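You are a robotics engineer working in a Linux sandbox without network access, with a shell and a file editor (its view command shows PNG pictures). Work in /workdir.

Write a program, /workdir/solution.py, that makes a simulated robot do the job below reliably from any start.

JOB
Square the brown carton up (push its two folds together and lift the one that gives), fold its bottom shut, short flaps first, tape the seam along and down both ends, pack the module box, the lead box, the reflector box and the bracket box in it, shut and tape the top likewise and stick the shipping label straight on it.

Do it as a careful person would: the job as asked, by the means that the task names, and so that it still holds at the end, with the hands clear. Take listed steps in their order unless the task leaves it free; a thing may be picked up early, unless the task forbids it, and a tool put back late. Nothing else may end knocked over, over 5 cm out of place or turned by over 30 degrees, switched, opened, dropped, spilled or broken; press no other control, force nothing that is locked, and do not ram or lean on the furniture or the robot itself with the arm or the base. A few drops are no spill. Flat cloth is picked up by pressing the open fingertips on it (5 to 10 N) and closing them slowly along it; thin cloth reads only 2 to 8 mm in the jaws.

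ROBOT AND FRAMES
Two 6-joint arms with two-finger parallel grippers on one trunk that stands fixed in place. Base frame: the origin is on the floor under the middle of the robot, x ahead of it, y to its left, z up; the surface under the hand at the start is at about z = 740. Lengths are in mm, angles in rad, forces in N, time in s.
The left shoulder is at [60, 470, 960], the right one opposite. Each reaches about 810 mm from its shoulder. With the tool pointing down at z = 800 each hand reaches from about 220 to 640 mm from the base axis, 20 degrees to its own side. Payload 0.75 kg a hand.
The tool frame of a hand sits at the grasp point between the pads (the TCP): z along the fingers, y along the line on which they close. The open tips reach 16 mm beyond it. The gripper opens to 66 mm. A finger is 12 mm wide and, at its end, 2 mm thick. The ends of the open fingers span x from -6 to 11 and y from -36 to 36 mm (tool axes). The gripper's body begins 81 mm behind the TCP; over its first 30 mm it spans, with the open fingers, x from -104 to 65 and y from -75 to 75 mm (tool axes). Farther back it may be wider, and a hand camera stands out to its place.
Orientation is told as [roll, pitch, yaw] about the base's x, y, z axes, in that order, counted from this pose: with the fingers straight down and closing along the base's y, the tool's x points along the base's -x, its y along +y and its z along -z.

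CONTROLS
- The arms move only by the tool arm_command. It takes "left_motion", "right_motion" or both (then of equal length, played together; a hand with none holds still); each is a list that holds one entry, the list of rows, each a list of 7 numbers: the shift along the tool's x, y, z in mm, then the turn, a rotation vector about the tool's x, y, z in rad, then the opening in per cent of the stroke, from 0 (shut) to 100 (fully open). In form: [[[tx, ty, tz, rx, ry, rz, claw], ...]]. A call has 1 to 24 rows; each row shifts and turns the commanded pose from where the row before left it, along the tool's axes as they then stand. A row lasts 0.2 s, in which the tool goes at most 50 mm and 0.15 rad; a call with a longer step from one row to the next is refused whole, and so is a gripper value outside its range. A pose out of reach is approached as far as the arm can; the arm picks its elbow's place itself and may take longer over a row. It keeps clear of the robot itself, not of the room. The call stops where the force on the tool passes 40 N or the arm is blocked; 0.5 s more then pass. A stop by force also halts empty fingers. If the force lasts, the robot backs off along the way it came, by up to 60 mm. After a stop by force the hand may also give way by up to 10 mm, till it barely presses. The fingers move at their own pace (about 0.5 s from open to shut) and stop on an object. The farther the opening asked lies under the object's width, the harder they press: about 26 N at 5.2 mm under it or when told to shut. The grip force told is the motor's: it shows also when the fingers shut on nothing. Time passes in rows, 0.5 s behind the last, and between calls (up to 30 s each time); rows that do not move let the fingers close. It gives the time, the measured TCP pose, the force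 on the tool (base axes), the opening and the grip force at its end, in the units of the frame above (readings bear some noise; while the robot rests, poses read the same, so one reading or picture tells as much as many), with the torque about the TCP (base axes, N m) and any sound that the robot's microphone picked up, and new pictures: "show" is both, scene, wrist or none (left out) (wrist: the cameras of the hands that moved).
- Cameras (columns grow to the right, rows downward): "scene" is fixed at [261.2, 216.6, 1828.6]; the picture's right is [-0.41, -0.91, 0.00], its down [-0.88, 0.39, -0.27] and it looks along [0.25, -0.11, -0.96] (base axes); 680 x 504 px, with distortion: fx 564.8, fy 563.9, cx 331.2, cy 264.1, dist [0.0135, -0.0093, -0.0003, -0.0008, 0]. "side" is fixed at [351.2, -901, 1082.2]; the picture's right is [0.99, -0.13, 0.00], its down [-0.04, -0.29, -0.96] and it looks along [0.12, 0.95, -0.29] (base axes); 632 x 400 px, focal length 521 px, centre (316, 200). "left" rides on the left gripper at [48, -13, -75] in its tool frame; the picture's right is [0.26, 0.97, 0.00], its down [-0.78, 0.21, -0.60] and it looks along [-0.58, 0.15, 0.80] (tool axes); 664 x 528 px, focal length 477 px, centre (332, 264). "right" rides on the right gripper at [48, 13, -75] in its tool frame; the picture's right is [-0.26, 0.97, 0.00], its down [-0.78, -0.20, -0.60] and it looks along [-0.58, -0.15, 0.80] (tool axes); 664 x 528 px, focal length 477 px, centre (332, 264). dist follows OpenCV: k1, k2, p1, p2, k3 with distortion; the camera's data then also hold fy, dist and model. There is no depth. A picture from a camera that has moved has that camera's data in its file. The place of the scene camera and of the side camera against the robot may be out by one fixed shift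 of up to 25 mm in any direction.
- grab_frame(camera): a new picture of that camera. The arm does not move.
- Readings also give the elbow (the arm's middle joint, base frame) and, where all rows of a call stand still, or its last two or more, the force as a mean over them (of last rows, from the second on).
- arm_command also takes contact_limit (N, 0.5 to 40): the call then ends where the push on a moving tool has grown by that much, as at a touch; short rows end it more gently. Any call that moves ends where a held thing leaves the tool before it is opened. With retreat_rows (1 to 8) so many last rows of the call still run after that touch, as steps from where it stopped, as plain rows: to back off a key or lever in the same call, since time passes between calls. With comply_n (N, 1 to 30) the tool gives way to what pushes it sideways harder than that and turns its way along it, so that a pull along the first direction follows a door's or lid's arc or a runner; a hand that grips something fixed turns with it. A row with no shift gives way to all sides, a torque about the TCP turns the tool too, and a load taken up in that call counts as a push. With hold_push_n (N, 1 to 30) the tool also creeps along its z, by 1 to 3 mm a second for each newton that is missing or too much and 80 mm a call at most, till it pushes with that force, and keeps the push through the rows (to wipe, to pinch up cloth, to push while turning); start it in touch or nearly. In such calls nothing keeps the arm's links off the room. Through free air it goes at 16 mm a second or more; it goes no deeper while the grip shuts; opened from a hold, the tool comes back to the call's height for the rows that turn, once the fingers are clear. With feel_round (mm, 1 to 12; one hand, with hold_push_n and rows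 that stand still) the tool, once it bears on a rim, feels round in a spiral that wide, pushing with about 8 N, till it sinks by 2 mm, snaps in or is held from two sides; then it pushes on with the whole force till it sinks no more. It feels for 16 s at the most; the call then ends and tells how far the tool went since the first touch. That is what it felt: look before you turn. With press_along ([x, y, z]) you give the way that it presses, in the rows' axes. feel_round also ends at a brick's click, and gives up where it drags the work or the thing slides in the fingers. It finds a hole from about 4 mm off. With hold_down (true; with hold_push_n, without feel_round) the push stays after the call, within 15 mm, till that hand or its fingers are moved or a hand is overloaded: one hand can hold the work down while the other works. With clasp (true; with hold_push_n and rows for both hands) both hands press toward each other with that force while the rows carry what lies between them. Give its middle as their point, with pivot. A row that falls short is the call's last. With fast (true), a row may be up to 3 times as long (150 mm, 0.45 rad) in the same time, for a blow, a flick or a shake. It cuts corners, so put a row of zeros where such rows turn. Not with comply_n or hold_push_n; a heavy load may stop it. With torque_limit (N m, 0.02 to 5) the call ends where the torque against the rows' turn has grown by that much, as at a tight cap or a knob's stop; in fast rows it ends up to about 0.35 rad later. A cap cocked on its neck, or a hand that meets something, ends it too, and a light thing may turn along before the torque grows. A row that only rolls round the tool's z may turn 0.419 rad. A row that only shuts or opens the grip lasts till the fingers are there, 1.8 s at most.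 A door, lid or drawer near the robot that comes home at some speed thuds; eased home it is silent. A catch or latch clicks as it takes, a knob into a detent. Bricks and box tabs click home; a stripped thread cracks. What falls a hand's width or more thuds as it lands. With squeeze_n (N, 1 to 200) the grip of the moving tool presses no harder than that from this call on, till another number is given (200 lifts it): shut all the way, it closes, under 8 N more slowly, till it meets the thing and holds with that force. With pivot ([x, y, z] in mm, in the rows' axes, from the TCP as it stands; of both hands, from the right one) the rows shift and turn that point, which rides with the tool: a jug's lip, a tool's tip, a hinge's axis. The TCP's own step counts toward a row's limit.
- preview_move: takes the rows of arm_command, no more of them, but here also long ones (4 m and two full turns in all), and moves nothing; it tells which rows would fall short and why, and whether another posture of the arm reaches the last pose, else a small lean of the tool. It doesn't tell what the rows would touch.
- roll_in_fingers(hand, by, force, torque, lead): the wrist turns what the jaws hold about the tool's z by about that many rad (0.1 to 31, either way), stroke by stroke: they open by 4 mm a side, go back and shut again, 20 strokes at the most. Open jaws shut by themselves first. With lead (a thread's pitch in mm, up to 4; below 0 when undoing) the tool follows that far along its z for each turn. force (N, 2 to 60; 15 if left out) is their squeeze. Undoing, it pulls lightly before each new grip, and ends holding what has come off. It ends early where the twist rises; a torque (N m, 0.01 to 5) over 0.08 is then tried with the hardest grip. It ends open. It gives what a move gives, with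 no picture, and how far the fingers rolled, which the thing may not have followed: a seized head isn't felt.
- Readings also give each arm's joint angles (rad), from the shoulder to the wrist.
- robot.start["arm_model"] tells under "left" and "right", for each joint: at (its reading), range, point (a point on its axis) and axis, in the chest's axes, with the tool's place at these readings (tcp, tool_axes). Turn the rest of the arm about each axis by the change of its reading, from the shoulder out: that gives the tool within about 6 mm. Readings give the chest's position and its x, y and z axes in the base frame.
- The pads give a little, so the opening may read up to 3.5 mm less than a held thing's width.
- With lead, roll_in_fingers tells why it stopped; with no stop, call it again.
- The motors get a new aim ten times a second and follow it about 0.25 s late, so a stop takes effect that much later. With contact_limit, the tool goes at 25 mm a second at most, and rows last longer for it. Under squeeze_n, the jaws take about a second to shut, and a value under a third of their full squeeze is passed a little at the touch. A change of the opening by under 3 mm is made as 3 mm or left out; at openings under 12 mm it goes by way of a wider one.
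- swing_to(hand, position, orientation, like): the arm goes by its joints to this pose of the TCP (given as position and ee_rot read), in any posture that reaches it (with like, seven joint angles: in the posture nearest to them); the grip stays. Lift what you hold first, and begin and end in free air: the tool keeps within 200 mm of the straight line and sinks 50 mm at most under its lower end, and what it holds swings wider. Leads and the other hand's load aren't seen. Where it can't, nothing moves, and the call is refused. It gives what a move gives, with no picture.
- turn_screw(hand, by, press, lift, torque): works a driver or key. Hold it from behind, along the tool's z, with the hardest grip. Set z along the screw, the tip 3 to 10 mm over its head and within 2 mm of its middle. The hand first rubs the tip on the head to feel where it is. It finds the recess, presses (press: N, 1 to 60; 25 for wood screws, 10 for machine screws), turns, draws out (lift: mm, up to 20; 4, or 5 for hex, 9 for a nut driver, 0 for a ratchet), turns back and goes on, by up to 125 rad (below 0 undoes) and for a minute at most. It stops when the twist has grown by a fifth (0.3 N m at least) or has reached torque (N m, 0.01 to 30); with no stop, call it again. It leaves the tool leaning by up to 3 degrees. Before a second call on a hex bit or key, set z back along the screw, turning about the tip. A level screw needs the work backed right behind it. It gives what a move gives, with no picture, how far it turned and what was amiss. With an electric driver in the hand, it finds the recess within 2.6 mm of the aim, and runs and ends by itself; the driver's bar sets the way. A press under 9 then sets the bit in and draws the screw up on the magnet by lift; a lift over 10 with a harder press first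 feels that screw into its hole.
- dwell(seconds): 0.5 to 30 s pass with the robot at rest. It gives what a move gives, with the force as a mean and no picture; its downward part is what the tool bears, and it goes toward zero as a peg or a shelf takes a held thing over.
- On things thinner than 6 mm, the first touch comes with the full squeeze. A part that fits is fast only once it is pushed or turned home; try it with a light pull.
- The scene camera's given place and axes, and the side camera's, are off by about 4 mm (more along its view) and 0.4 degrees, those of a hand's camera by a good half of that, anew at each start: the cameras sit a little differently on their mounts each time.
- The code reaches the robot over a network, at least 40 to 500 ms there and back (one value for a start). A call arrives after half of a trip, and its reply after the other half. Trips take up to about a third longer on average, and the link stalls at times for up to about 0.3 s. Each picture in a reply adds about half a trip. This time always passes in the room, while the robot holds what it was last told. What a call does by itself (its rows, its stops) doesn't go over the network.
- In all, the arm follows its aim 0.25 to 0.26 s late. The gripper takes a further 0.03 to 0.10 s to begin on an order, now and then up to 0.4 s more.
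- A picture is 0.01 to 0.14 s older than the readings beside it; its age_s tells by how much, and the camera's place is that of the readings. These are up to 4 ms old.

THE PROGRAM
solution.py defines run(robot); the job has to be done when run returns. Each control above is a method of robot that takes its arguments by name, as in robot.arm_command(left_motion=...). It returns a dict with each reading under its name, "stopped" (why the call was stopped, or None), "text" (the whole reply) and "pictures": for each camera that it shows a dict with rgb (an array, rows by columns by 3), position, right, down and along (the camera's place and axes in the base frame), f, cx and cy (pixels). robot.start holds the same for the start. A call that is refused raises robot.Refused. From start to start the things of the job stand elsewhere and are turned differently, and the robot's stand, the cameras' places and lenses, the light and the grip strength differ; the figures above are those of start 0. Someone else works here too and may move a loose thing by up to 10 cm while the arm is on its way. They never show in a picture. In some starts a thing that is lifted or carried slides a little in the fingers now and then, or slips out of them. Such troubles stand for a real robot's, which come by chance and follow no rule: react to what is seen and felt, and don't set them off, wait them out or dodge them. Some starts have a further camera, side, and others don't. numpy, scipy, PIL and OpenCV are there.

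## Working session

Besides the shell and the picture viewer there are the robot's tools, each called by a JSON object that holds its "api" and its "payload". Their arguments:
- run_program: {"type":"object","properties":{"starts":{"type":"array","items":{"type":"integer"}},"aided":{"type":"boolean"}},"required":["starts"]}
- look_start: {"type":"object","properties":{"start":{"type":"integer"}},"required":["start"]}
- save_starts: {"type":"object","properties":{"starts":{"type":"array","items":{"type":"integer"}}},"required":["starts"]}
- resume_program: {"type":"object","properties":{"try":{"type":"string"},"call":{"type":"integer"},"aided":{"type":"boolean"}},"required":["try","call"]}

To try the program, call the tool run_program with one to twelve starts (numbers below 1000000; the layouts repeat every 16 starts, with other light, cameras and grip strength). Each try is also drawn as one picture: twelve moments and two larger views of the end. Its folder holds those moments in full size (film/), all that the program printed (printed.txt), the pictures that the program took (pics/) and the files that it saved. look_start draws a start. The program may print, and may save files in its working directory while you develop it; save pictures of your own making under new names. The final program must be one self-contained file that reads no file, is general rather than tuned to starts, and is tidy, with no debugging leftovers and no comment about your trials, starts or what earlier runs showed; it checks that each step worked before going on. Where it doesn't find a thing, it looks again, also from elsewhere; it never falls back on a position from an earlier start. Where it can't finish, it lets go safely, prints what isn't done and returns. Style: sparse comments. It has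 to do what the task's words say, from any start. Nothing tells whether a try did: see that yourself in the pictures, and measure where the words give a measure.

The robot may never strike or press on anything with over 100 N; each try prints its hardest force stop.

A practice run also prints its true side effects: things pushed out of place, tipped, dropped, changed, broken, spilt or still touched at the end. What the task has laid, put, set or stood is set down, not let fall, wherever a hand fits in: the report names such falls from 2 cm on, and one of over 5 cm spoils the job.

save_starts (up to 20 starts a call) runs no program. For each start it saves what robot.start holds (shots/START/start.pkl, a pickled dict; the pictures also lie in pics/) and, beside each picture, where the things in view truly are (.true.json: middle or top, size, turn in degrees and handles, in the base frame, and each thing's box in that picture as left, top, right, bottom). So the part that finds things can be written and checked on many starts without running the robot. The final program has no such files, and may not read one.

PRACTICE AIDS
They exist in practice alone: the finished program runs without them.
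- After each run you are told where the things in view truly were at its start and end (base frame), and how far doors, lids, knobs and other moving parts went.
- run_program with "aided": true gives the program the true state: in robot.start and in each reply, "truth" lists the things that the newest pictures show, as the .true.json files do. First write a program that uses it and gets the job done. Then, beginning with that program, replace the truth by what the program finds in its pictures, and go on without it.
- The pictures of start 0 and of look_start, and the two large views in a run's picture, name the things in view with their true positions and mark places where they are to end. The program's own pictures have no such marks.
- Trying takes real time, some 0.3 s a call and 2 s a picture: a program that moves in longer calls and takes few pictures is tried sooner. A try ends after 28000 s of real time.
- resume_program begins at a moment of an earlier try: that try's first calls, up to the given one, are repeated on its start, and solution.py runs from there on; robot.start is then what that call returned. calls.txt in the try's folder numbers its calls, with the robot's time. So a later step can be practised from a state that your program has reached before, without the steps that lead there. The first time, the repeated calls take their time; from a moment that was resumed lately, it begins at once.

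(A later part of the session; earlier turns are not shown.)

```bash
cd /workdir && cat src/a_core.py
```

```text
"""Squares up, tapes, packs, shuts and labels the shipping carton with two soft arms."""
from itertools import combinations, product

import cv2
import numpy as np
from scipy.ndimage import gaussian_filter1d, map_coordinates
from scipy.optimize import least_squares
from scipy.spatial.transform import Rotation

TABLE = 740.0
EX, EY, EZ = np.eye(3)
DOWN = np.diag([-1.0, 1.0, -1.0])
rad = np.radians


class Failed(Exception):
    """A step could not be done."""


def check(condition, trouble):
    if not condition:
        raise Failed(trouble)


# ---------------------------------------------------------------- geometry

def vec(*values):
    return np.array(values, float)


def unit(v):
    return np.asarray(v, float) / np.linalg.norm(v)


def wrap(angle, period=2 * np.pi):
    return (angle + period / 2) % period - period / 2


def rot_x(a):
    c, s = np.cos(a), np.sin(a)
    return np.array([[1, 0, 0], [0, c, -s], [0, s, c]])


def rot_y(a):
    c, s = np.cos(a), np.sin(a)
    return np.array([[c, 0, s], [0, 1, 0], [-s, 0, c]])


def rot_z(a):
    c, s = np.cos(a), np.sin(a)
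    return np.array([[c, -s, 0], [s, c, 0], [0, 0, 1]])


def from_rotvec(v):
    return cv2.Rodrigues(np.array(v, float))[0]


def to_rotvec(R):
    return Rotation.from_matrix(R).as_rotvec()


def pose(p=(0, 0, 0), R=np.eye(3)):
    T = np.eye(4)
    T[:3, :3], T[:3, 3] = R, p
    return T


def inv(T):
    return pose(-T[:3, :3].T @ T[:3, 3], T[:3, :3].T)


def apply(T, points):
    return np.asarray(points, float) @ T[:3, :3].T + T[:3, 3]


def shifted(T, d):
    return pose(T[:3, 3] + d, T[:3, :3])


def nudged(T, x):
    """T moved by x[:3] and turned about its own origin by x[3:], both in base axes."""
    return pose(T[:3, 3] + x[:3], from_rotvec(x[3:6]) @ T[:3, :3])


def planar(x, y, yaw, z=TABLE):
    return pose((x, y, z), rot_z(yaw))


def heading(T):
    return np.arctan2(T[1, 0], T[0, 0])


def azimuth_of(direction):
    return np.degrees(np.arctan2(direction[1], direction[0]))


def blend(A, B, t):
    turn = to_rotvec(A[:3, :3].T @ B[:3, :3])
    return pose(A[:3, 3] + t * (B[:3, 3] - A[:3, 3]), A[:3, :3] @ from_rotvec(t * turn))


def apart(A, B):
    return np.linalg.norm(A[:3, 3] - B[:3, 3]), np.linalg.norm(to_rotvec(A[:3, :3].T @ B[:3, :3]))


def tool_axes(along, across):
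    """Tool orientation with the fingers along `along`, closing as near along `across` as can be."""
    z = unit(along)
    x = unit(np.cross(across, z))
    return np.column_stack([x, np.cross(z, x), z])


def line(A, B, step=20.0, turn=0.09):
    """Poses from A (left out) to B."""
    d, a = apart(A, B)
    n = max(1, int(np.ceil(max(d / step, a / turn))))
    return [blend(A, B, (k + 1) / n) for k in range(n)]


def through(poses, step=20.0, turn=0.09):
    return [T for A, B in zip(poses, poses[1:]) for T in line(A, B, step, turn)]


# ---------------------------------------------------------------- arms

UPPER, FORE, HAND, CRANK = 305.9, 300.0, 199.7, 0.1974
LOW = vec(-3.054, -1.815, 0.035, -3.054, -1.832, -3.054)
HIGH = vec(3.054, 1.221, 3.106, 3.054, 2.199, 3.054)
STROKE = 66.0
TIP = vec(3, 0, 16)
# mass (kg) of upper arm, forearm, wrist and hand
MASSES = (0.8, 0.85, 0.15, 0.75)
# joint stiffness in N m per rad
STIFFNESS = vec(155, 210, 300, 80, 120, 30)


def margin(q):
    return min((q - LOW).min(), (HIGH - q).min())


class Arm:
    """Kinematics of one arm, its calibration, and what it was last told."""

    def __init__(self, name, start):
        self.name = name
        self.side = 1 if name == "left" else -1
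        model = start["arm_model"][name]
        self.shoulder = vec(*model["point"][1]) + start["chest position"]
        self.calibrate(np.zeros(18))
        self.read(start)
        self.q = np.delete(model["at"], 2)
        self.aim, self.way, self.trim = self.q.copy(), np.zeros(6), np.zeros(6)
        self.told = self.forward(self.q)
        self.claw = 100.0
        self.load = []
        self.carried = np.zeros((0, 3))
        self.mount = inv(self.told) @ camera_pose(start["pictures"][name])

    def calibrate(self, x):
        """x: joint zeros, shift and turn of the arm's foot, shift and turn of its camera."""
        self.zero = x[:6]
        self.foot = pose(self.shoulder + x[6:9], from_rotvec(x[9:12])) @ pose(-self.shoulder)
        self.lens = pose(x[12:15], from_rotvec(x[15:18]))

    def read(self, reply):
        self.q = np.delete(reply[self.name + "_joint angles"], 2)
        R = Rotation.from_euler("xyz", reply[self.name + "_ee_rot"]).as_matrix() @ DOWN
        for q in self.backward(pose(reply[self.name + "_position"], R)):
            if np.abs(wrap(q - self.q)).max() < 0.05:
                self.q = self.q + wrap(q - self.q)
        self.width, self.squeeze = reply[self.name + "_gripper_width"], reply[self.name + "_gripper_force"]

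    def links(self, q):
        """Joint axes, elbow, wrist and tool orientation of the nominal arm."""
        m = -self.side
        A = rot_z(m * q[0])
        B = A @ rot_y(q[1] + q[2])
        C = B @ rot_z(m * q[3])
        R = C @ rot_y(q[4]) @ rot_z(m * q[5])
        elbow = self.shoulder + UPPER * (A @ rot_y(q[1] + CRANK))[:, 2]
        axes = np.array([m * EZ, A[:, 1], A[:, 1], m * B[:, 2], C[:, 1], m * R[:, 2]])
        return axes, elbow, elbow + FORE * B[:, 2], R

    def forward(self, q):
        _, _, wrist, R = self.links(q)
        return pose(wrist + HAND * R[:, 2], R)

    def backward(self, T):
        m = -self.side
        d = T[:3, 3] - HAND * T[:3, 2] - self.shoulder
        c = (d @ d - UPPER ** 2 - FORE ** 2) / (2 * UPPER * FORE)
        if abs(c) > 1:
            return []
        bend = np.arccos(c)
        lean = np.arctan2(np.hypot(d[0], d[1]), d[2]) - np.arctan2(FORE * np.sin(bend), UPPER + FORE * c)
        yaw = np.arctan2(d[1], d[0])
        M = (rot_z(yaw) @ rot_y(lean + bend)).T @ T[:3, :3]
        return [vec(m * yaw, lean - CRANK, bend + CRANK, m * np.arctan2(s * M[1, 2], s * M[0, 2]),
                    s * np.arccos(np.clip(M[2, 2], -1, 1)), m * np.arctan2(s * M[2, 1], -s * M[2, 0]))
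                for s in (1, -1)]

    def place(self, q=None):
        """True pose of the tool at these joint readings."""
        return self.foot @ self.forward((self.q if q is None else q) + self.zero)

    def goal(self):
        return self.place(self.aim)

    def miss(self):
        """How far the fingertips rest from their aim."""
        return apply(self.place(), TIP) - apply(self.goal(), TIP)

    def postures(self, T):
        return [q - self.zero for q in self.backward(inv(self.foot) @ T)]

    def solve(self, T, near):
        """The joint readings for a true pose that go on from `near`; None if out of reach."""
        found = [near + wrap(q - near) for q in self.postures(T)]
        if not found:
            return None
        q = min(found, key=lambda q: np.abs(q - near).sum())
        # At the wrist's dead point the forearm need not roll.
        roll = (q[3] - near[3]) * (abs(q[4]) < 0.05)
        return q + (0, 0, 0, -roll, q[4] * (np.cos(roll) - 1), roll)

    def torque(self, q, force, point, first=5):
        """Joint torques (N m) from a force at a point carried by joint `first`."""
        axes, elbow, wrist, _ = self.links(q)
        centres = np.array([self.shoulder, self.shoulder, elbow, wrist, wrist, wrist])
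        t = (axes * np.cross(point - centres, force)).sum(1) / 1000
        t[first + 1:] = 0
        return t

    def lag(self, q, way):
        """How far each joint rests from its command, by gravity and by friction against `way`."""
        _, elbow, wrist, R = self.links(q)
        centres = (0.3 * self.shoulder + 0.7 * elbow, 0.4 * elbow + 0.6 * wrist,
                   wrist + 40 * R[:, 2], wrist + R @ (-12, 0, 100))
        t = sum(self.torque(q, -9.81 * m * EZ, c, j) for m, c, j in zip(MASSES, centres, (1, 2, 4, 5)))
        sag = vec(0, 0.23 + 0.145 * t[1], 0.25, 0.57 * t[3], 0.47 * t[4], 0)
        return rad(sag - way * vec(0.19, 0.51 + 0.078 * t[1], 0.52, 0.2, 0.25, 0.22))

    def command_for(self, q, load=()):
        """Takes q as the next aim and gives the angles to tell; a load is (force, point in the tool)."""
        self.way = np.clip(self.way + (q - self.aim) / rad(0.07), -1, 1)
        self.aim = q
        T = self.forward(q)
        bend = sum(self.torque(q, f, apply(T, p)) for f, p in (*self.load, *load)) / STIFFNESS
        told = q - self.lag(q, self.way) - bend + self.trim
        return np.clip(told, LOW + vec(0, 0, CRANK + 0.03, 0, 0, 0), HIGH)


def camera_pose(picture):
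    return pose(picture["position"], Rotation.from_matrix(
        np.column_stack([picture["right"], picture["down"], picture["along"]])).as_matrix())


class Rig:
    """Moves the arms along true poses and takes calibrated pictures."""

    def __init__(self, robot):
        self.robot = robot
        self.left, self.right = Arm("left", robot.start), Arm("right", robot.start)
        self.arms = (self.left, self.right)
        self.scene_error = np.zeros(6)
        self.white = {}
        self.heard = ""

    def call(self, name, **arguments):
        reply = getattr(self.robot, name)(**arguments)
        self.heard += " ".join(row for row in reply["text"].splitlines() if row.startswith("heard"))
        if "left_position" in reply:
            for arm in self.arms:
                arm.read(reply)
        return reply

    def other(self, arm):
        return self.right if arm is self.left else self.left

    def swing(self, arm, q):
        """A move through free air to these joint readings; False if the robot refuses it."""
        before = arm.aim, arm.way, arm.trim
        arm.trim = np.zeros(6)
        told = arm.command_for(q)
        T = arm.forward(told)
        try:
            reply = self.call("swing_to", hand=arm.name, position=T[:3, 3].tolist(),
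                              orientation=Rotation.from_matrix(T[:3, :3] @ DOWN).as_euler("xyz").tolist(),
                              like=np.insert(told, 2, 0).tolist())
        except self.robot.Refused:
            arm.aim, arm.way, arm.trim = before
            return False
        arm.told = T
        if reply["stopped"]:
            self.resume(arm)
            raise Failed(reply["stopped"])
        return True

    def resume(self, arm):
        """After a stop, the command lies where the tool has got to."""
        arm.aim, arm.way, arm.trim = arm.q.copy(), np.zeros(6), np.zeros(6)
        arm.told = arm.forward(arm.q)

    def play(self, paths, openings=None, loads=None, **options):
        """Plays true poses, a row each, on one arm or both. openings and loads go by arm and row."""
        n = max(len(path) for path in paths.values())
        told = {}
        for arm, path in paths.items():
            qs = [arm.aim]
            for T in list(path) + [path[-1]] * (n - len(path)):
                q = arm.solve(T, qs[-1])
                if q is None or margin(q) < -0.03:
                    raise Failed(f"the {arm.name} hand cannot reach {T[:3, 3].round()}")
                qs.append(q)
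            told[arm] = qs[1:]
        for arm, qs in told.items():
            extra = (loads or {}).get(arm, [()] * n)
            told[arm] = [arm.forward(arm.command_for(q, e)) for q, e in zip(qs, extra)]
        rows = {arm: [] for arm in paths}
        for k in range(n):
            steps = [apart(arm.told, told[arm][k]) for arm in paths]
            parts = max(1, int(np.ceil(max(max(d / 48, a / 0.145) for d, a in steps))))
            for arm in paths:
                begin = arm.told
                if openings:
                    arm.claw = float(min(100, 100 * openings[arm][k] / STROKE))
                for j in range(parts):
                    T = blend(begin, told[arm][k], (j + 1) / parts)
                    D = inv(arm.told) @ T
                    rows[arm].append([*D[:3, 3].tolist(), *to_rotvec(D[:3, :3]).tolist(), arm.claw])
                    arm.told = T
        total = len(next(iter(rows.values())))
        size = int(np.ceil(total / np.ceil(total / 24)))
        for k in range(0, total, size):
            reply = self.call("arm_command", **{arm.name + "_motion": [r[k:k + size]] for arm, r in rows.items()},
                              **options)
            if reply["stopped"]:
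                for arm in paths:
                    self.resume(arm)
                raise Failed(reply["stopped"])

    def move(self, arm, *poses, step=25.0, turn=0.1):
        self.play({arm: through([arm.goal(), *poses], step, turn)})

    def wait(self, seconds):
        for _ in range(int(np.ceil(seconds / 30))):
            self.call("dwell", seconds=min(seconds, 30))

    def grip(self, arm, opening, **options):
        """Opens or shuts the fingers to so many mm and gives the width they come to."""
        arm.claw = float(np.clip(100 * opening / STROKE, 0, 100))
        self.call("arm_command", **{arm.name + "_motion": [[[0, 0, 0, 0, 0, 0, arm.claw]] * 3]}, **options)
        return arm.width

    def settle(self, *arms, within=1.5, rounds=3):
        """Trims the commands till the free arms rest on their aims."""
        for _ in range(rounds):
            off = [arm for arm in arms if apart(arm.place(), arm.goal())[0] > within]
            if not off:
                break
            for arm in off:
                error = arm.aim - arm.q
                arm.trim = arm.trim + np.clip(error, -0.06, 0.06) * np.abs(arm.way)
                arm.way = np.where(np.abs(error) > rad(0.04), np.sign(error), arm.way)
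            self.play({arm: [arm.goal()] for arm in off})

    def look(self, arm=None):
        """A picture from an arm's camera or, with no arm, from the scene camera."""
        name = arm.name if arm else "scene"
        picture = self.call("grab_frame", camera=name)["pictures"][name]
        view = View(picture, self.white.get(name), arm)
        if arm:
            view.q = arm.solve(arm.foot @ view.T @ inv(arm.mount), arm.q)
            view.q = arm.q if view.q is None else view.q + arm.zero
            view.T = arm.place(view.q) @ arm.lens @ arm.mount
        else:
            view.T = nudged(view.T, self.scene_error)
        return view
```

```bash
cd /workdir && cat src/e_things.py src/e_zhandle.py
```

```text
# ---------------------------------------------------------------- the things of the job

BOXES = {"module box": (150, 58, 36), "lead box": (80, 55, 30),
         "reflector box": (70, 52, 22), "bracket box": (76, 44, 32)}
# hue from, hue to, least saturation
TINTS = {"module box": (17, 37, 0.52), "lead box": (41, 66, 0.42), "reflector box": (-18, 14, 0.4),
         "bracket box": (210, 242, 0.42), "tape gun": (-18, 14, 0.42)}
WEIGHTS = {"module box": 1.5, "lead box": 0.6, "reflector box": 0.3, "bracket box": 0.6, "tape gun": 3.5, "label": 0.0}
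ROLLER, ROLL, HANDLE = vec(142, -50, 0), vec(37, 9.5, 0), vec(-88.5, -18, 0)
GUN_LEVEL, LABEL_LEVEL = 29.0, 75.0
LABEL = (114, 76, 0.4)
BOARD, BOARD_LEAN = (427, 305), rad(30)
CARD_THICK = 3.4
# heights of the long flaps' hinges, standing on the open top flaps and on the shut bottom
BOTTOM_UP, UPRIGHT = FLAP + HEIGHT, HEIGHT + CARD_THICK / 2


def gun_solids(T):
    return [Solid(T @ pose(ROLL), (106, 106, 58), 53), Solid(T @ pose(HANDLE), (130, 22, 34)),
            Solid(T @ pose(ROLLER), (24, 24, 54), 12), Solid(T @ pose((108, -22, 0), rot_z(-0.6)), (85, 44, 54))]


def gun_red(T):
    return [Solid(T @ pose(ROLL + 24.5 * EZ), (72, 72, 2), 36), Solid(T @ pose(HANDLE), (129, 22, 34), 3)]


def board_plate(T, thick=4.0):
    return [Solid(T @ pose(R=rot_y(BOARD_LEAN)) @ pose((thick / 2, 0, BOARD[1] / 2)), (thick, *BOARD))]


class Carton:
    """Where the carton is and how it is folded. Its frame has x along the seam and z toward the open end.

    Sides 0 to 3 face +y, -x, -y and +x. Angles are in degrees.
    """

    def __init__(self, place, level=BOTTOM_UP, angle=90.0, lying=False, short=0.0, long=0.0):
        self.place, self.level, self.angle, self.lying = place, level, angle, lying
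        self.short, self.long = short, long

    def but(self, **changes):
        return Carton(**{**vars(self), **changes})

    def facing_away(self):
        """The same carton with its x pointing away from the robot."""
        return self.but(place=self.place @ pose(R=rot_z(np.pi * (self.place[0, 0] < 0))))

    def frame(self):
        """A lying carton's place is the middle of the wall beneath, with x toward its top flaps."""
        if not self.lying:
            return self.place
        a = rad(self.angle)
        return self.place @ pose((RIM_X, -WIDTH / 2 * np.cos(a), WIDTH / 2 * np.sin(a) + CARD_THICK),
                                 np.column_stack([-EY, EZ, -EX]))

    def top(self):
        """A frame in the middle of the shut flaps' upper face."""
        return self.place @ pose((0, 0, self.level + CARD_THICK / 2))

    def corner(self, k):
        a = rad(self.angle)
        ahead = LENGTH / 2 * (1 - 2 * (k % 2)) + WIDTH / 2 * np.cos(a)
        return vec(ahead, WIDTH / 2 * np.sin(a), 0) * (1 - 2 * (k % 4 // 2))

    def wall(self, k):
        """A frame at the foot of a side, in the middle of the card, with x inward."""
        a, b = self.corner(k), self.corner(k + 1)
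        along = unit(a - b)
        inward = np.cross(along, EZ)
        return self.frame() @ pose((a + b - CARD_THICK * inward) / 2, np.column_stack([inward, along, EZ]))

    def flap(self, k, fold):
        """A frame in a flap's hinge, with z along the flap and x out of its inner face."""
        return self.wall(k) @ pose((0, 0, self.level - 4 * (k % 2)), rot_y(rad(fold)))

    def panels(self, thick=CARD_THICK, sides=range(4)):
        """Walls and flaps, thickened outward."""
        found, out = [], (CARD_THICK - thick) / 2
        for k in sides:
            span, fold = (WIDTH, self.short) if k % 2 else (LENGTH, self.long)
            overlap = 2 * CARD_THICK * np.sin(rad(self.angle))
            found += [Solid(self.wall(k) @ pose((out, 0, self.level / 2)), (thick, span + overlap, self.level)),
                      Solid(self.flap(k, fold) @ pose((out, 0, FLAP / 2)), (thick, span - 6, FLAP))]
        return found

    def seen(self):
        floor = [Solid(self.place @ pose((0, 0, 4)), (LENGTH, WIDTH, 8))] * int(self.level == UPRIGHT)
        return self.panels() + floor

    def bulk(self):
        T = self.place
        corners = apply(inv(T), np.vstack([panel.corners() for panel in self.panels()]))
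        low, high = corners.min(0), corners.max(0)
        return Solid(T @ pose((low + high) / 2), high - low)


def flat_values(T):
    return vec(T[0, 3], T[1, 3], heading(T))


class Job:
    """What is known of the table, and the looking that keeps it up to date."""

    def __init__(self, rig):
        self.rig = rig
        self.rng = np.random.default_rng(1)
        self.carton = self.board = self.edge = self.span = self.feeder = self.label = None
        self.places, self.sizes = {}, {name: vec(*size) for name, size in {**BOXES, "label": LABEL}.items()}
        self.loose = ["tape gun", "label", *BOXES]
        self.packed = {}
        self.held = {}
        self.way_back = {}
        self.gun_home = None

    def body(self, name, T):
        return gun_solids(T) if name == "tape gun" else [Solid(T, self.sizes[name])]

    def things(self, *skip):
        feeder = [Solid(self.feeder @ pose((36, 0, -LABEL_LEVEL / 2)), (112, 124, LABEL_LEVEL))] if self.feeder is not None else []
        return feeder + [solid for name, T in self.places.items() if name not in skip for solid in self.body(name, T)]

    def solids(self, *skip):
        """All that stands on the table but the carton."""
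        return self.things(*skip) + board_plate(self.board, 120.0)

    def in_hands(self, skip=None):
        return [solid for arm, (name, hold) in self.held.items() if arm is not skip
                for solid in self.body(name, arm.place() @ inv(hold))]

    def take_up(self, arm, name, hold):
        """Notes that a hand holds a thing; hold is the tool's pose in the thing's frame."""
        self.held[arm] = name, hold
        self.places.pop(name, None)
        arm.carried = surface(self.body(name, inv(hold)))
        arm.load = [(-WEIGHTS[name] * EZ, apply(inv(hold), (15 * (name == "tape gun"), 0, 0)))]

    def let_go(self, arm):
        self.held.pop(arm, None)
        arm.carried, arm.load = np.zeros((0, 3)), []

    def check_grip(self, arm):
        name, hold = self.held[arm]
        if arm.width < 12:
            self.let_go(arm)
            raise Failed(f"the {name} has slipped out of the fingers")

    def put_back(self, arm):
        """Sets what a hand holds down where it came from."""
        name, hold = self.held[arm]
        places, opening = self.way_back[arm]
        way = [T @ hold for T in places[1:]]
        self.go(arm, posture_for(arm, way[::-1], arm.aim, -(name == "tape gun"))[1])
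        self.rig.play({arm: way[::-1]})
        self.let_go(arm)
        self.rig.grip(arm, opening)
        self.places[name] = places[0]
        self.rig.move(arm, way[0] @ pose((0, 0, -60)), step=12)

    def go(self, arm, posture, opening=None):
        """Takes an arm through free air to a posture."""
        if opening is not None and abs(arm.claw * STROKE / 100 - opening) > 1:
            self.rig.grip(arm, opening)
        carton = self.carton.panels() if self.carton.long < -20 else [self.carton.bulk()]
        # The gun's weight would twist it in fingers that point up or down.
        level = arm in self.held and self.held[arm][0] == "tape gun"
        travel(self.rig, arm, posture, self.solids() + self.in_hands(arm) + carton, level)

    def park(self, *arms):
        for arm in arms or self.rig.arms:
            if arm not in self.held and np.abs(arm.aim - parked(arm)).max() > 0.05:
                self.go(arm, parked(arm))

    def peek(self, arm, target, directions, distance=260.0):
        """A hand camera's picture of the target; directions list (azimuth, tilt) as for lean, best first."""
        options = []
        for k, (azimuth, tilt) in enumerate(directions):
            for spin in (180, 0, 90, 270):
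                T = aim_camera(arm, target - distance * lean(azimuth, tilt), target, rad(azimuth + spin + 1))
                options.append((k / 4, [T], None))
        solids = self.solids() + self.in_hands() + [self.carton.bulk(), TOP] + arm_solids(self.rig.other(arm))
        self.go(arm, choose(arm, options, OPEN_HAND, solids, 40)[1], STROKE)
        self.rig.wait(0.5)
        return self.rig.look(arm)

    def overlook(self, arm, target):
        """A picture of the target from above, on the arm's side of it."""
        toward = azimuth_of(target - arm.shoulder)
        return self.peek(arm, target, [(toward + turn, tilt) for tilt in (30, 45, 15) for turn in (0, 30, -30)], 330)

    def hidden(self, view, solids):
        arms = [solid for arm in self.rig.arms if arm is not view.arm for solid in arm_solids(arm)]
        return grown(view.shade(arms + [PLATE]), 4) | grown(view.shade(solids), 2) | view.fingers()

    def on_table(self, point):
        return self.edge - 20 < point[0] < self.edge + 560 and abs(point[1]) < 720

    def patches(self, view, name):
        """Where a picture has this thing's colour, the middles of those patches, and where it could be hidden."""
        alike = [] if name == "label" else self.things(name, "label") + self.in_hands()
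        hidden = self.hidden(view, alike + [self.carton.bulk()])
        return *blobs((view.pale() if name == "label" else view.tinted(*TINTS[name])) & ~hidden, 120), hidden

    def sight(self, view, name, in_sight=0.6):
        """Looks for a thing in a picture, first where it was. Tells whether it is found."""
        mask, middles, hidden = self.patches(view, name)
        if name in BOXES:
            a, b, c = BOXES[name]
            forms = [(size, size[2] / 2) for size in (self.sizes[name], *map(np.array, ((a, b, c), (a, c, b), (b, c, a))))]
        else:
            forms = [(LABEL, LABEL_LEVEL) if name == "label" else (None, GUN_LEVEL)]

        def guesses(size, level):
            points = [view.on_plane(middle, TABLE + (2 * level - 4 if size is None else level)) for middle in middles]
            yaws = rad(np.arange(-180, 180, 15) if size is None else np.arange(-90, 90, 30))
            return [vec(*(p - rot_z(yaw) @ ROLL * (size is None))[:2], yaw)
                    for p in points if self.on_table(p) for yaw in yaws]

        trials = [(*forms[0], [flat_values(self.places[name])], in_sight)] if name in self.places else []
        for size, level, starts, least in trials + [(*form, guesses(*form), 0.8) for form in forms]:
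            def shape(x):
                T = planar(*x, TABLE + level)
                return gun_red(T) if size is None else [Solid(T, size)]

            fit, share, x = best_fit(view, mask, hidden, shape, starts, (30, 30, 0.5), 3)
            if fit > 0.82 and share > least:
                before, self.places[name] = self.places.get(name), planar(*x, TABLE + level)
                if name == "tape gun":
                    moved_by_others = before is not None and apart(before, self.places[name])[0] > 50
                    if self.gun_home is None or moved_by_others:
                        self.gun_home = self.places[name]
                elif name in BOXES:
                    self.sizes[name] = size
                else:
                    self.places[name] = self.feeder = toward_feeder(view, self.places[name])
                return True
        return False

    def sight_carton(self, view, expected, free=(), wide=True):
        """Fits each of these cartons to a picture, with some of its angles free. Gives the best, or None."""
        mask = cv2.GaussianBlur(view.warmth(), (0, 0), 0.7) > 0.052
        if self.label is not None:
            mask |= blobs(view.pale() & ~view.shade(board_plate(self.board)), 300)[0]
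        hidden = self.hidden(view, self.things("label") + self.in_hands() + board_plate(self.board))
        spread = (30, 30, 0.3, *[15] * len(free))
        shifts = [np.r_[dx, dy, rad(turn), [0] * len(free)] for dx in range(-120, 121, 40)
                  for dy in range(-120, 121, 40) for turn in (-40, -20, 0, 20, 40)]
        best = (0.88, None)
        for steps in ([0], shifts)[:1 + wide]:
            for carton in expected:
                def moved(x):
                    return carton.but(place=planar(*x[:3]), **dict(zip(free, x[3:])))

                first = np.r_[flat_values(carton.place), [getattr(carton, name) for name in free]]
                fit, share, x = best_fit(view, mask, hidden, lambda v: moved(v).seen(),
                                         [first + step for step in steps], spread, 4)
                if fit > best[0] and share > 0.3:
                    best = (fit, moved(x))
            if best[0] > 0.93:
                break
        return best[1]

    def sight_fixtures(self, view):
        """Finds the table's edges and the instruction board."""
        xs, ys = np.arange(120, 700, 2.0), np.arange(-800, 800, 4.0)
        top = view.flatten(pose((0, 0, TABLE)), xs, ys, np.float32(view.tinted(185, 240, 0.09)))
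        self.edge = xs[np.argmax(np.convolve(top[:, np.abs(ys) < 450].mean(1) > 0.25, np.ones(10))[9:] > 9.5)]
        self.span = ys[top[xs > self.edge].mean(0) > 0.2][[0, -1]]
        guesses = [vec(self.edge + dx, y, 0) for dx in (440, 490, 540) for y in range(-200, 201, 80)]
        fit, _, x = best_fit(view, blobs(view.pale(), 6000)[0], self.hidden(view, []),
                             lambda v: board_plate(planar(*v)), guesses, (40, 60, 0.2))
        check(fit > 0.75, "the instruction board is not in sight")
        self.board = planar(*x)

    def glance(self):
        """Makes sure, from where the arms are, that nothing has been moved meanwhile."""
        view = self.rig.look()
        for name, T in [(name, self.places[name]) for name in self.loose if name in self.places]:
            mask, _, hidden = self.patches(view, name)
            fit, share = agreement(view, gun_red(T) if name == "tape gun" else self.body(name, T), mask, hidden)
            check(fit > 0.3 or share < 0.6, f"the {name} was moved")
            if fit < 0.7 and self.sight(view, name, 0.85):
                check(apart(T, self.places[name])[0] < 25, f"the {name} was moved")
        seen = self.sight_carton(view, [self.carton], wide=False)
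        if seen is None:
            seen = self.sight_carton(view, [self.carton])
        check(seen is None or apart(seen.place, self.carton.place)[0] < 25, "the carton was moved")

    def find(self, name, view):
        """Finds a thing in the scene picture or, failing that, with the hands' cameras."""
        if self.sight(view, name):
            return
        spots = [vec(self.edge + dx, y, TABLE) for y in (300, -300, 500, -500, 100, -100) for dx in (120, 300)]
        for spot in ([self.places[name][:3, 3]] if name in self.places else []) + spots:
            arm = self.rig.left if spot[1] > 0 else self.rig.right
            try:
                found = arm not in self.held and self.sight(self.overlook(arm, spot), name)
            except Failed:
                continue
            self.park(arm)
            if found:
                return
        raise Failed(f"the {name} is nowhere in sight")

    def survey(self, *expected, free=(), wanted=()):
        """Stands back and looks at the whole table. The carton has to be one of those expected."""
        self.park()
        view, expected = self.rig.look(), expected or [self.carton]
        for _ in range(2):
            for name in self.loose:
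                self.sight(view, name)
            seen = self.sight_carton(view, expected, free)
            if seen is None or apart(seen.place, self.carton.place)[0] < 25:
                break
            self.carton = seen
        for arm in self.rig.arms:
            if seen is None and arm not in self.held:
                seen = self.sight_carton(self.overlook(arm, self.carton.bulk().T[:3, 3]), expected, free)
                self.park(arm)
        check(seen, "the carton is not as it should be")
        self.carton = seen
        for name in wanted:
            self.find(name, view)


def toward_feeder(view, T):
    """The label's frame, turned so that its x points to the dark feeder under it."""
    ends = [view.flatten(T, side * np.arange(63.0, 78, 3), np.arange(-40.0, 41, 8)).mean() for side in (1, -1)]
    return T if ends[0] <= ends[1] else T @ pose(R=rot_z(np.pi))


def take_stock(job):
    job.sight_fixtures(job.rig.look())
    job.survey(wanted=job.loose)


# ---------------------------------------------------------------- handling loose things

GUN_HOLD = pose((-39, -18, -3), stance(0, 0, 180))
GUN_OPENING = 46.0
GUN_POINTS = surface(gun_solids(pose()))


def holds_for(size):
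    """Tool poses in a box's frame, with the fingers on two sides near its top, and their costs."""
    found = []
    for turn in (0, 90, 180, 270):
        if size[1 - turn // 90 % 2] < STROKE - 5:
            for pitch in (0, 15, -15, 30, -30, 42, -42):
                R = rot_z(rad(turn)) @ rot_y(rad(pitch)) @ DOWN
                found.append((abs(pitch) / 50, tip_at((0, 0, size[2] / 2 - min(15 + abs(pitch) / 10, size[2] - 7)), R)))
    return found


def width_in(size, hold):
    return np.abs(hold[:3, 1]) @ size


def reaching(T):
    return [T @ pose((0, 0, -70)), T, shifted(T, 50 * EZ)]


def grasps_for(job, name, solids):
    """The ways in which a hand can take a box, with their costs."""
    found = []
    for arm in job.rig.arms:
        for cost, hold in holds_for(job.sizes[name]):
            try:
                cost, _, posture = rate(arm, [(cost, reaching(job.places[name] @ hold), None)], OPEN_HAND, solids + [TOP], 10)
                found.append((cost, (arm, hold, posture)))
            except Failed:
                continue
    return found


def way_down(T):
    return [T, T] + line(T, shifted(T, 50 * EZ), 8), STROKE


def take_box(job, name, arm, hold, posture):
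    rig, before = job.rig, job.places[name]
    job.go(arm, posture, STROKE)
    rig.settle(arm)
    check(job.sight(rig.look(arm), name, 0.4) and apart(before, job.places[name])[0] < 15, f"the {name} was moved")
    grasp = min((job.places[name] @ pose(R=rot_z(yaw)) @ hold for yaw in (0, np.pi)), key=lambda T: apart(T, arm.goal())[1])
    rig.move(arm, grasp @ pose((0, 0, -28)), step=12)
    rig.settle(arm, within=1.0)
    rig.move(arm, grasp, step=5)
    check(np.linalg.norm(arm.miss()) < 6, f"a finger has come down on the {name}")
    if abs(rig.grip(arm, 0) - width_in(job.sizes[name], hold) + 1) > 4:
        rig.grip(arm, STROKE)
        raise Failed(f"the fingers have not met the {name}")
    job.take_up(arm, name, hold)
    job.way_back[arm] = way_down(grasp @ inv(hold))
    rig.move(arm, shifted(grasp, 50 * EZ), step=8)
    job.check_grip(arm)


def pinch_gun(job, grasp, posture):
    rig, arm = job.rig, job.rig.right
    job.go(arm, posture, GUN_OPENING)
    job.glance()
    rig.move(arm, grasp @ pose((0, 0, -35)), step=15)
    rig.settle(arm)
    rig.move(arm, grasp, step=7)
    if not 17 < rig.grip(arm, 0) < 28:
        rig.grip(arm, GUN_OPENING)
        rig.move(arm, reaching(grasp)[0])
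        raise Failed("the fingers have not met the gun's handle")


def plan_slide(job, carton, target):
    """The right hand's way to slide the gun over the table to this place."""
    here, solids = job.places["tape gun"], job.solids("tape gun") + [carton.bulk()]
    check(room(line(here, target, 15), GUN_POINTS, solids) > min(8.0, room([here], GUN_POINTS, solids) - 2), "the gun's way is barred")
    ways = [reaching(here @ hold)[:2] + reaching(target @ hold)[1::-1] for hold in (GUN_HOLD, GUN_HOLD @ pose(R=rot_z(np.pi)))]
    return rate(job.rig.right, [(0, way, way) for way in ways], np.vstack([BODY, finger_points(GUN_OPENING)]), solids, 10)


def slide_gun(job, target):
    rig, arm = job.rig, job.rig.right
    _, way, posture = plan_slide(job, job.carton, target)
    pinch_gun(job, way[1], posture)
    job.places["tape gun"] = target
    rig.move(arm, way[2], step=6, turn=0.04)
    rig.grip(arm, GUN_OPENING)
    rig.move(arm, way[3], step=12)


def plan_aside(job, name, focus):
    """A place for a loose thing away from the focus, and the work that takes it there."""
    here, points = job.places[name], surface(job.body(name, pose()))
    solids = job.solids(name) + [job.carton.bulk()]
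    if name == "tape gun":
        def plan(T):
            return plan_slide(job, job.carton, T)[0], (T, lambda: slide_gun(job, T))

        places = [job.gun_home] + [planar(x, y, 0, here[2, 3]) for x in (470, 500, 440) for y in range(-270, -481, -30)]
    else:
        arm, hold, posture = cheapest(lambda grasp: (0, grasp), grasps_for(job, name, solids))

        def carry(T):
            take_box(job, name, arm, hold, posture)
            job.way_back[arm] = way_down(T)
            job.put_back(arm)

        def plan(T):
            return rate(arm, [(0, reaching(T @ hold), None)], OPEN_HAND, solids + [TOP])[0], (T, lambda: carry(T))

        places = [planar(x, arm.side * y, heading(here) + rad(turn), here[2, 3]) for x in np.arange(max(300, job.edge + 40), 540, 30)
                  for y in range(280, 601, 40) for turn in (0, 45, -45, 90)]
    candidates = []
    for T in places:
        x, y, _ = apply(T, points).T
        spare = room([T], points, solids)
        if spare > 20 and x.min() > job.edge - 30 * (name == "tape gun") + 15 and job.span[0] + 20 < y.min() and y.max() < job.span[1] - 20:
            candidates.append((3 * max(0.0, 1 - room([T], points, focus) / 280) + 3 * max(0.0, 1 - spare / 70) ** 2
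                               + abs(T[0, 3] - 430) / 250 + apart(here, T)[1] / 4, T))
    return cheapest(plan, candidates)


def with_room(job, plan, easy=np.inf, about=None):
    """Gives plan(job), whose first item is its cost. Where that fails or is not easy, things near the carton,
    or near the thing that it is about, are first put aside."""
    def trial(names):
        places, works = dict(job.places), []
        try:
            for name in names:
                job.places[name], work = plan_aside(job, name, [middle])
                works.append(work)
            found = plan(job)
            return max(found[0] - easy, 0.0), (found, names, works)
        finally:
            job.places = places

    middle = job.body(about, job.places[about])[0] if about else job.carton.bulk()
    near = sorted((name for name in job.loose if name in job.places and name not in ("label", about)),
                  key=lambda name: distances(job.body(name, job.places[name]), middle.points(40)).min())
    near.sort(key=lambda name: name == "tape gun")
    found, names, works = cheapest(trial, [(0.7 * n, names) for n in range(4) for names in combinations(near, n)])
    for name, work in zip(names, works):
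        work()
    if names:
        job.survey(wanted=names)
    return plan(job) if names else found
```

```bash
cd /workdir && cat src/k_run.py; cat tmp/x1.py tmp/x3.py tmp/x4.py tmp/r.py tmp/full.py; cat runs/099_start2/printed.txt | cut -c1-200
```

```text
# ---------------------------------------------------------------- the whole job

def back_off(job):
    """Takes each hand away from what it may be touching."""
    rig = job.rig
    for arm in rig.arms:
        arm.load = arm.load[:1] * (arm in job.held)
        here, solids = arm.place(), job.solids() + [job.carton.bulk()] if job.board is not None else []
        if room([here], np.vstack([OPEN_HAND, arm.carried]), solids + [TOP]) < 25:
            for back, up in ((45, 45), (45, 10), (20, 40), (15, 0)):
                try:
                    rig.move(arm, here @ pose((0, 0, -back / 3)), shifted(here @ pose((0, 0, -back)), up * EZ), step=8)
                    break
                except (Failed, rig.robot.Refused):
                    continue


def attempt(job, step, *arguments, tries=4):
    for left in range(tries, 0, -1):
        try:
            return step(job, *arguments)
        except Exception as trouble:
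            print(f"{step.__name__.replace('_', ' ')}: {trouble}")
            back_off(job)
            if left == 1:
                raise


def stand_back(job):
    """Leaves both hands empty and clear."""
    for arm in job.rig.arms:
        try:
            if arm in job.held:
                job.put_back(arm)
            if job.board is not None:
                job.park(arm)
        except Exception as trouble:
            print(f"standing back: {trouble}")


STEPS = [("finding the things", [(calibrate,), (take_stock,)]),
         ("squaring the carton", [(open_flat,), (stand_up,), (make_square,)]),
         ("shutting the bottom", [(fold_short_flaps,), (fold_long_flaps,)]),
         ("taping the bottom", [(tape_seam,)]),
         ("packing", [(turn_over,), (spread_flaps,), (pack, "module box"), (shove_module,),
                      (pack, "lead box"), (pack, "reflector box"), (pack, "bracket box")]),
         ("shutting the top", [(fold_short_flaps,), (fold_long_flaps,)]),
         ("taping the top", [(tape_seam,)]),
         ("labelling", [(stick_label,)]),
         ("putting the tape gun back", [(return_gun,)])]


def run(robot):
    job = Job(Rig(robot))
    for n, (_, steps) in enumerate(STEPS):
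        try:
            for step in steps:
                attempt(job, *step)
        except Exception:
            print("Not done:", ", ".join(name for name, _ in STEPS[n:]))
            break
    stand_back(job)
def gun_true():
    """The gun's true pose: from the truth's middle and handle, and the hand's closing line."""
    t = RIG.robot.truth.get('red tape gun')
    if not (t and t.get('handles')): return None
    P = RIG.right.place(); c = vec(*t['centre']); d = unit(c - t['handles'][0])
    y = -P[:3, 1] * np.sign(GUN_HOLD[1, 1]) * -1
    z = unit(np.cross(d, y)); y = np.cross(z, d)
    return pose(c, np.column_stack([d, y, z]) @ rot_z(-rad(10.3)))
def in_hand(tag, *cams):
    snap(*(cams or ('side',))); G = gun_true()
    if G is None: snap('scene'); G = gun_true()
    if G is None: return print(tag, 'no truth')
    D = GUN_HOLD @ inv(RIG.right.place()) @ G
    print(f'  {tag} [{RIG.robot.n}] twist {np.degrees(np.arctan2(-D[2, 0], D[0, 0])):.1f} pry {np.degrees(np.arctan2(D[1, 0], D[0, 0])):.1f} grip moved', apply(D, GUN_HOLD[:3, 3]) - GUN_HOLD[:3, 3], 'down', (-G[2, :3] * 100).round(), 'q', np.degrees(RIG.right.q).round())
    return G
def where(job, tag):
    snap('scene'); G = gun_true()
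    if G is None: snap('side'); G = gun_true()
    if G is None: return print(tag, 'no truth')
    D = GUN_HOLD @ inv(RIG.right.place()) @ G; top = job.carton.top()
    t = RIG.robot.truth; C, _ = true_carton()
    if C is not None: job.true_top = pose((*C[:2, 3], top[2, 3]), top[:3, :3])
    L = inv(getattr(job, 'true_top', top)); hold = job.held[RIG.right][1]
    print(f'  {tag} [{RIG.robot.n}] pry {np.degrees(np.arctan2(D[1, 0], D[0, 0])):.1f} true roller', apply(L @ G, ROLLER).round(), 'by readings', apply(L @ RIG.right.place() @ inv(hold), ROLLER).round(), 'w', RIG.right.width, 'F', RIG.robot.last['right_contact_force'], ); RIG.heard = ''
def stepwise(job, steps, n):
    for k in range(0, len(steps), n):
        roll_along(job, steps[k:k + n]); where(job, str(vec(*steps[k:k + n][-1]).round()))

def probe(job):
    rig = job.rig; left, right = rig.arms
    job.survey(job.carton.but(long=50.0), free=('long',)); job.carton = job.carton.facing_away()
    take_gun(job); press_flaps(job)
    job.go(right, plan_track(job, job.carton, job.held[right][1])[1]); sight_roller(job)
    roll_along(job, UP_THE_END); where(job, 'wall top'); stepwise(job, FIRST_HALF[:24], 24); roll_along(job, FIRST_HALF[24:])
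    steady_carton(job); stepwise(job, SECOND_HALF, 21); roll_along(job, DOWN_THE_END[:16]); stepwise(job, DOWN_THE_END[16:], 15)
    stepwise(job, CUT, 13); snap('side'); snap('scene')
_roll = roll_along
def roll_along(job, steps, *p):
    _roll(job, steps, *p); arm = job.rig.right
    a = np.interp(arm.width, PRY_WIDTHS, PRY_ANGLES)
    print(f'    {vec(*steps[-1][:3]).round().astype(int)} {np.round(p, 1)} pry {a:.1f} at', roller_at(job, a * np.sign(steps[-1][0])).round())
def f(job): tape_seam(job); print('OK'); snap('side')
def run(robot): dev_run(robot, '078_start2/ck_06_fold_long_flaps.pkl', until=6, tries=1, then=f)
def run(robot): quiet_run(robot, tries=3)
  survey [230] [385. -16.] az -31 177 th 90 short 88 long 70
  glance [235]
  glance [248]
    [127 -48 130] [] pry 0.5 at [129.  -2. -46.]
    [125 -48 130] [ 1.5  0.  -3.8] pry 0.5 at [123.  -0. -49.]
    [125 -48 130] [ 1.5  3.  -3.3] pry 0.5 at [122.  -1. -51.]
    [125 -48 130] [ 1.5  4.5 -1.7] pry 0.5 at [121.  -2. -52.]
    [125 -48 130] [1.5 6.  0.8] pry 0.9 at [120.  -1. -53.]
    [125 -48 130] [1.9 7.5 2.9] pry 3.6 at [120.   1. -55.]
    [125 -48 130] [4.6 7.5 2.5] pry 6.9 at [122.   1. -57.]
    [125 -48 130] [7.9 7.5 2.5] pry 9.5 at [121.   1. -56.]
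    [125 -48 130] [10.5  7.5  2.7] pry 12.9 at [123.   0. -58.]
    [125 -48 130] [13.9  7.5  3. ] pry 15.0 at [122.   0. -56.]
    [125 -48 130] [16.   9.   4.4] pry 17.9 at [124.  -0. -58.]
    [125 -48 130] [18.9  9.   5.8] pry 20.3 at [124.  -1. -57.]
    [125 -48 130] [21.3  9.   7.3] pry 22.8 at [125.  -1. -58.]
    [125 -48 130] [23.8  9.   9.1] pry 24.4 at [125.  -1. -56.]
    [125 -48 130] [25.4  9.  11.5] pry 27.0 at [127.  -2. -57.]
   #268 arm_command: heard: rip, rip
    [125  -9 130] [25.4  9.  11.5] pry 27.0 at [127.  -1. -15.]
    [125  -9 130] [28.   9.  11.1] pry 28.3 at [127.  -1. -15.]
    [125  -9 130] [29.3  9.  12.7] pry 28.8 at [127.  -2. -14.]
    [125  -9 130] [29.8  9.  14.6] pry 29.2 at [127.  -1. -11.]
   #273 arm_command: heard: rip, rip
    [ 0 11 88] [29.8  9.  14.6] pry 27.4 at [ 29. -12. -18.]
   #285 arm_command: heard: rip
   #286 arm_command: heard: rip, rip
    [-127  -10   20] [] pry 1.9 at [-128.    2.    2.]
    [-125  -10   20] [  2.9   0.  -12. ] pry 3.6 at [-124.    3.   -8.]
    [-125  -10   20] [  4.6   3.  -16.2] pry 3.6 at [-116.    2.  -10.]
   #289 arm_command: heard: rip
    [-125  -10   20] [  4.6   4.5 -16. ] pry 3.6 at [-111.    1.  -11.]
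    [-125  -10   20] [  4.6   6.  -15.6] pry 3.6 at [-107.    0.  -11.]
    [-125  -10   20] [  4.6   7.5 -15.2] pry 3.6 at [-104.    1.  -11.]
    [-125  -10   20] [  4.6   9.  -14.6] pry 3.6 at [-100.    1.  -11.]
    [-125  -10   20] [  4.6  10.5 -14.1] pry 3.6 at [-97.   1. -11.]
    [-125  -10   20] [  4.6  12.  -13.4] pry 3.6 at [-93.   1. -11.]
    [-125  -10   20] [  4.6  13.5 -13.1] pry 3.6 at [-88.  -1. -10.]
    [-125  -10   20] [  4.6  15.  -12.8] pry 3.6 at [-87.   1. -10.]
    [-125  -10   20] [  4.6  16.  -12.6] pry 3.6 at [-82.   1. -10.]
    [-125  -46   32] [  4.6  16.  -12.6] pry 11.5 at [-92.   4. -52.]
    [-125  -46   32] [ 12.5  16.  -22. ] pry 10.2 at [-77.   1. -49.]
   #300 arm_command: heard: rip
   #301 arm_command: heard: rip
    [-198   50   85] [ 12.5  16.  -22. ] pry 0.5 at [-202.   -2.   47.]
   #302 arm_command: heard: snap
  survey [319] [308.  56.] az -22 177 th 90 short 88 long 74 tape gun [ 547.  -199.4    3.8]
GAVE UP Failed('the tape does not run along the seam and down both ends') ['tape_seam:2380', 'check:22']
== ck_failed: call 320 t 828 cpu 3
end [322]
```

```bash
cd /workdir && ls runs/099_start2 runs/099_start2/film; cat runs/098_start13/printed.txt | cut -c1-160; cat runs/099_start2/calls.txt | sed -n '250,305p' | cut -c1-80
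```

```text
runs/099_start2:
calls.txt
ck_failed.pkl
film
film.png
pics
printed.txt
solution.py

runs/099_start2/film:
00_667s.png
01_680s.png
02_688s.png
03_688s.png
04_711s.png
05_749s.png
06_790s.png
07_828s.png
08_829s.png
09_829s.png
10_829s.png
11_829s.png
  survey [260] [401. -13.] az -38 177 th 92 short 88 long 56 | true [([352.0, -74.0, 866.0], -38.0, 90)]
  glance [265] | true [400. -14. 866.] az -38 axis [   0    0 -100] th 88 bb=53 fb=53 lb=88 rb=88
  glance [278] | true [400. -14. 866.] az -38 axis [   0    0 -100] th 88 bb=53 fb=53 lb=88 rb=88
    [127 -48 130] [] pry 0.0 at [128.   2. -42.]
    [125 -48 130] [ 1.   0.  -5.4] pry 0.0 at [122.  -0. -50.]
    [125 -48 130] [ 1.   3.  -3.9] pry 0.0 at [119.  -1. -51.]
    [125 -48 130] [ 1.   4.5 -2.2] pry 0.0 at [118.  -1. -51.]
    [125 -48 130] [ 1.   6.  -0.4] pry 0.0 at [118.  -1. -51.]
   #288 arm_command: heard: rip
    [125 -48 130] [1.  7.5 1.2] pry 0.0 at [118.  -0. -50.]
    [125 -48 130] [1.  9.  2.5] pry 0.9 at [118.  -0. -50.]
    [125 -48 130] [ 1.9 10.5  2.1] pry 2.7 at [119.   1. -51.]
    [125 -48 130] [ 3.7 12.   0.8] pry 5.3 at [119.   2. -51.]
    [125 -48 130] [ 6.3 12.  -1.5] pry 7.2 at [119.   1. -51.]
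    [125 -48 130] [ 8.2 13.5 -2.7] pry 8.4 at [119.   2. -54.]
    [125 -48 130] [ 9.4 13.5 -1.1] pry 10.5 at [119.   0. -55.]
    [125 -48 130] [11.5 13.5 -0.2] pry 11.9 at [120.   0. -56.]
    [125 -48 130] [12.9 13.5  2.1] pry 12.9 at [121.   0. -56.]
    [125 -48 130] [13.9 13.5  5.1] pry 13.5 at [121.  -0. -55.]
   #298 arm_command: heard: rip
    [125  -9 130] [13.9 13.5  5.1] pry 13.5 at [120.  -0. -15.]
    [125  -9 130] [14.5 13.5  7.7] pry 13.5 at [120.  -0. -11.]
   #301 arm_command: heard: rip, rip, rip
    [ 0 11 88] [14.5 13.5  7.7] pry 0.0 at [ 2. -5. 10.]
   #312 arm_command: heard: rip, rip, rip
    [-127  -10   20] [] pry 0.0 at [-129.   -2.  -13.]
    [-125  -10   20] [1.  0.  0.3] pry 0.0 at [-125.   -2.  -12.]
    [-125  -10   20] [1.  3.  1.5] pry 0.0 at [-125.   -2.  -11.]
   #316 arm_command: heard: rip
    [-125  -10   20] [1.  4.5 1.8] pry 0.0 at [-123.   -2.   -8.]
    [-125  -10   20] [1.  6.  0.8] pry 0.9 at [-124.   -2.  -12.]
    [-125  -10   20] [1.9 7.5 0.2] pry 3.2 at [-124.   -0.  -15.]
    [-125  -10   20] [ 4.2  9.  -0.2] pry 5.3 at [-123.   -1.  -16.]
    [-125  -10   20] [ 6.3 10.5 -0. ] pry 8.0 at [-123.   -1.  -18.]
    [-125  -10   20] [ 9.  10.5  0.3] pry 10.5 at [-123.   -2.  -19.]
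    [-125  -10   20] [11.5 10.5  1.7] pry 11.9 at [-122.   -1.  -15.]
    [-125  -10   20] [12.9 10.5  2.4] pry 12.9 at [-122.   -1.  -15.]
    [-125  -10   20] [13.9 10.5  3.7] pry 13.2 at [-121.   -1.  -13.]
   #325 arm_command: heard: rip
    [-125  -46   32] [13.9 10.5  3.7] pry 13.5 at [-121.   -1.  -45.]
   #327 arm_command: heard: snap
    [-198   50   85] [13.9 10.5  3.7] pry 0.0 at [-201.   -1.   49.]
  survey [344] [402. -13.] az -37 177 th 92 short 88 long 85 | true [([352.0, -74.0, 866.0], -37.0, 90)]
250 716.8 s swing_to
251 718.1 s swing_to
252 718.2 s grab_frame
253 721.3 s arm_command
254 722.2 s arm_command
255 723.1 s arm_command
256 724.0 s arm_command
257 724.9 s arm_command
258 725.8 s arm_command
259 726.7 s arm_command
260 727.6 s arm_command
261 728.5 s arm_command
262 729.5 s arm_command
263 730.3 s arm_command
264 731.2 s arm_command
265 732.1 s arm_command
266 733.1 s arm_command
267 734.0 s arm_command
268 736.3 s arm_command
269 737.4 s arm_command
270 738.3 s arm_command
271 739.2 s arm_command
272 744.0 s arm_command
273 748.6 s arm_command
274 749.9 s arm_command
275 751.0 s arm_command
276 752.5 s arm_command
277 753.7 s swing_to
278 755.2 s swing_to
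279 756.9 s swing_to
280 758.0 s swing_to
281 758.9 s arm_command
282 760.4 s arm_command
283 761.7 s arm_command
284 762.8 s arm_command
285 767.9 s arm_command
286 772.8 s arm_command
287 773.7 s arm_command
288 774.7 s arm_command
289 775.6 s arm_command
290 776.6 s arm_command
291 777.5 s arm_command
292 778.6 s arm_command
293 779.5 s arm_command
294 780.4 s arm_command
295 781.5 s arm_command
296 782.4 s arm_command
297 783.4 s arm_command
298 785.7 s arm_command
299 786.8 s arm_command
300 790.1 s arm_command
301 793.4 s arm_command
302 798.3 s arm_command
303 800.0 s arm_command
304 801.1 s arm_command
305 802.4 s swing_to
```

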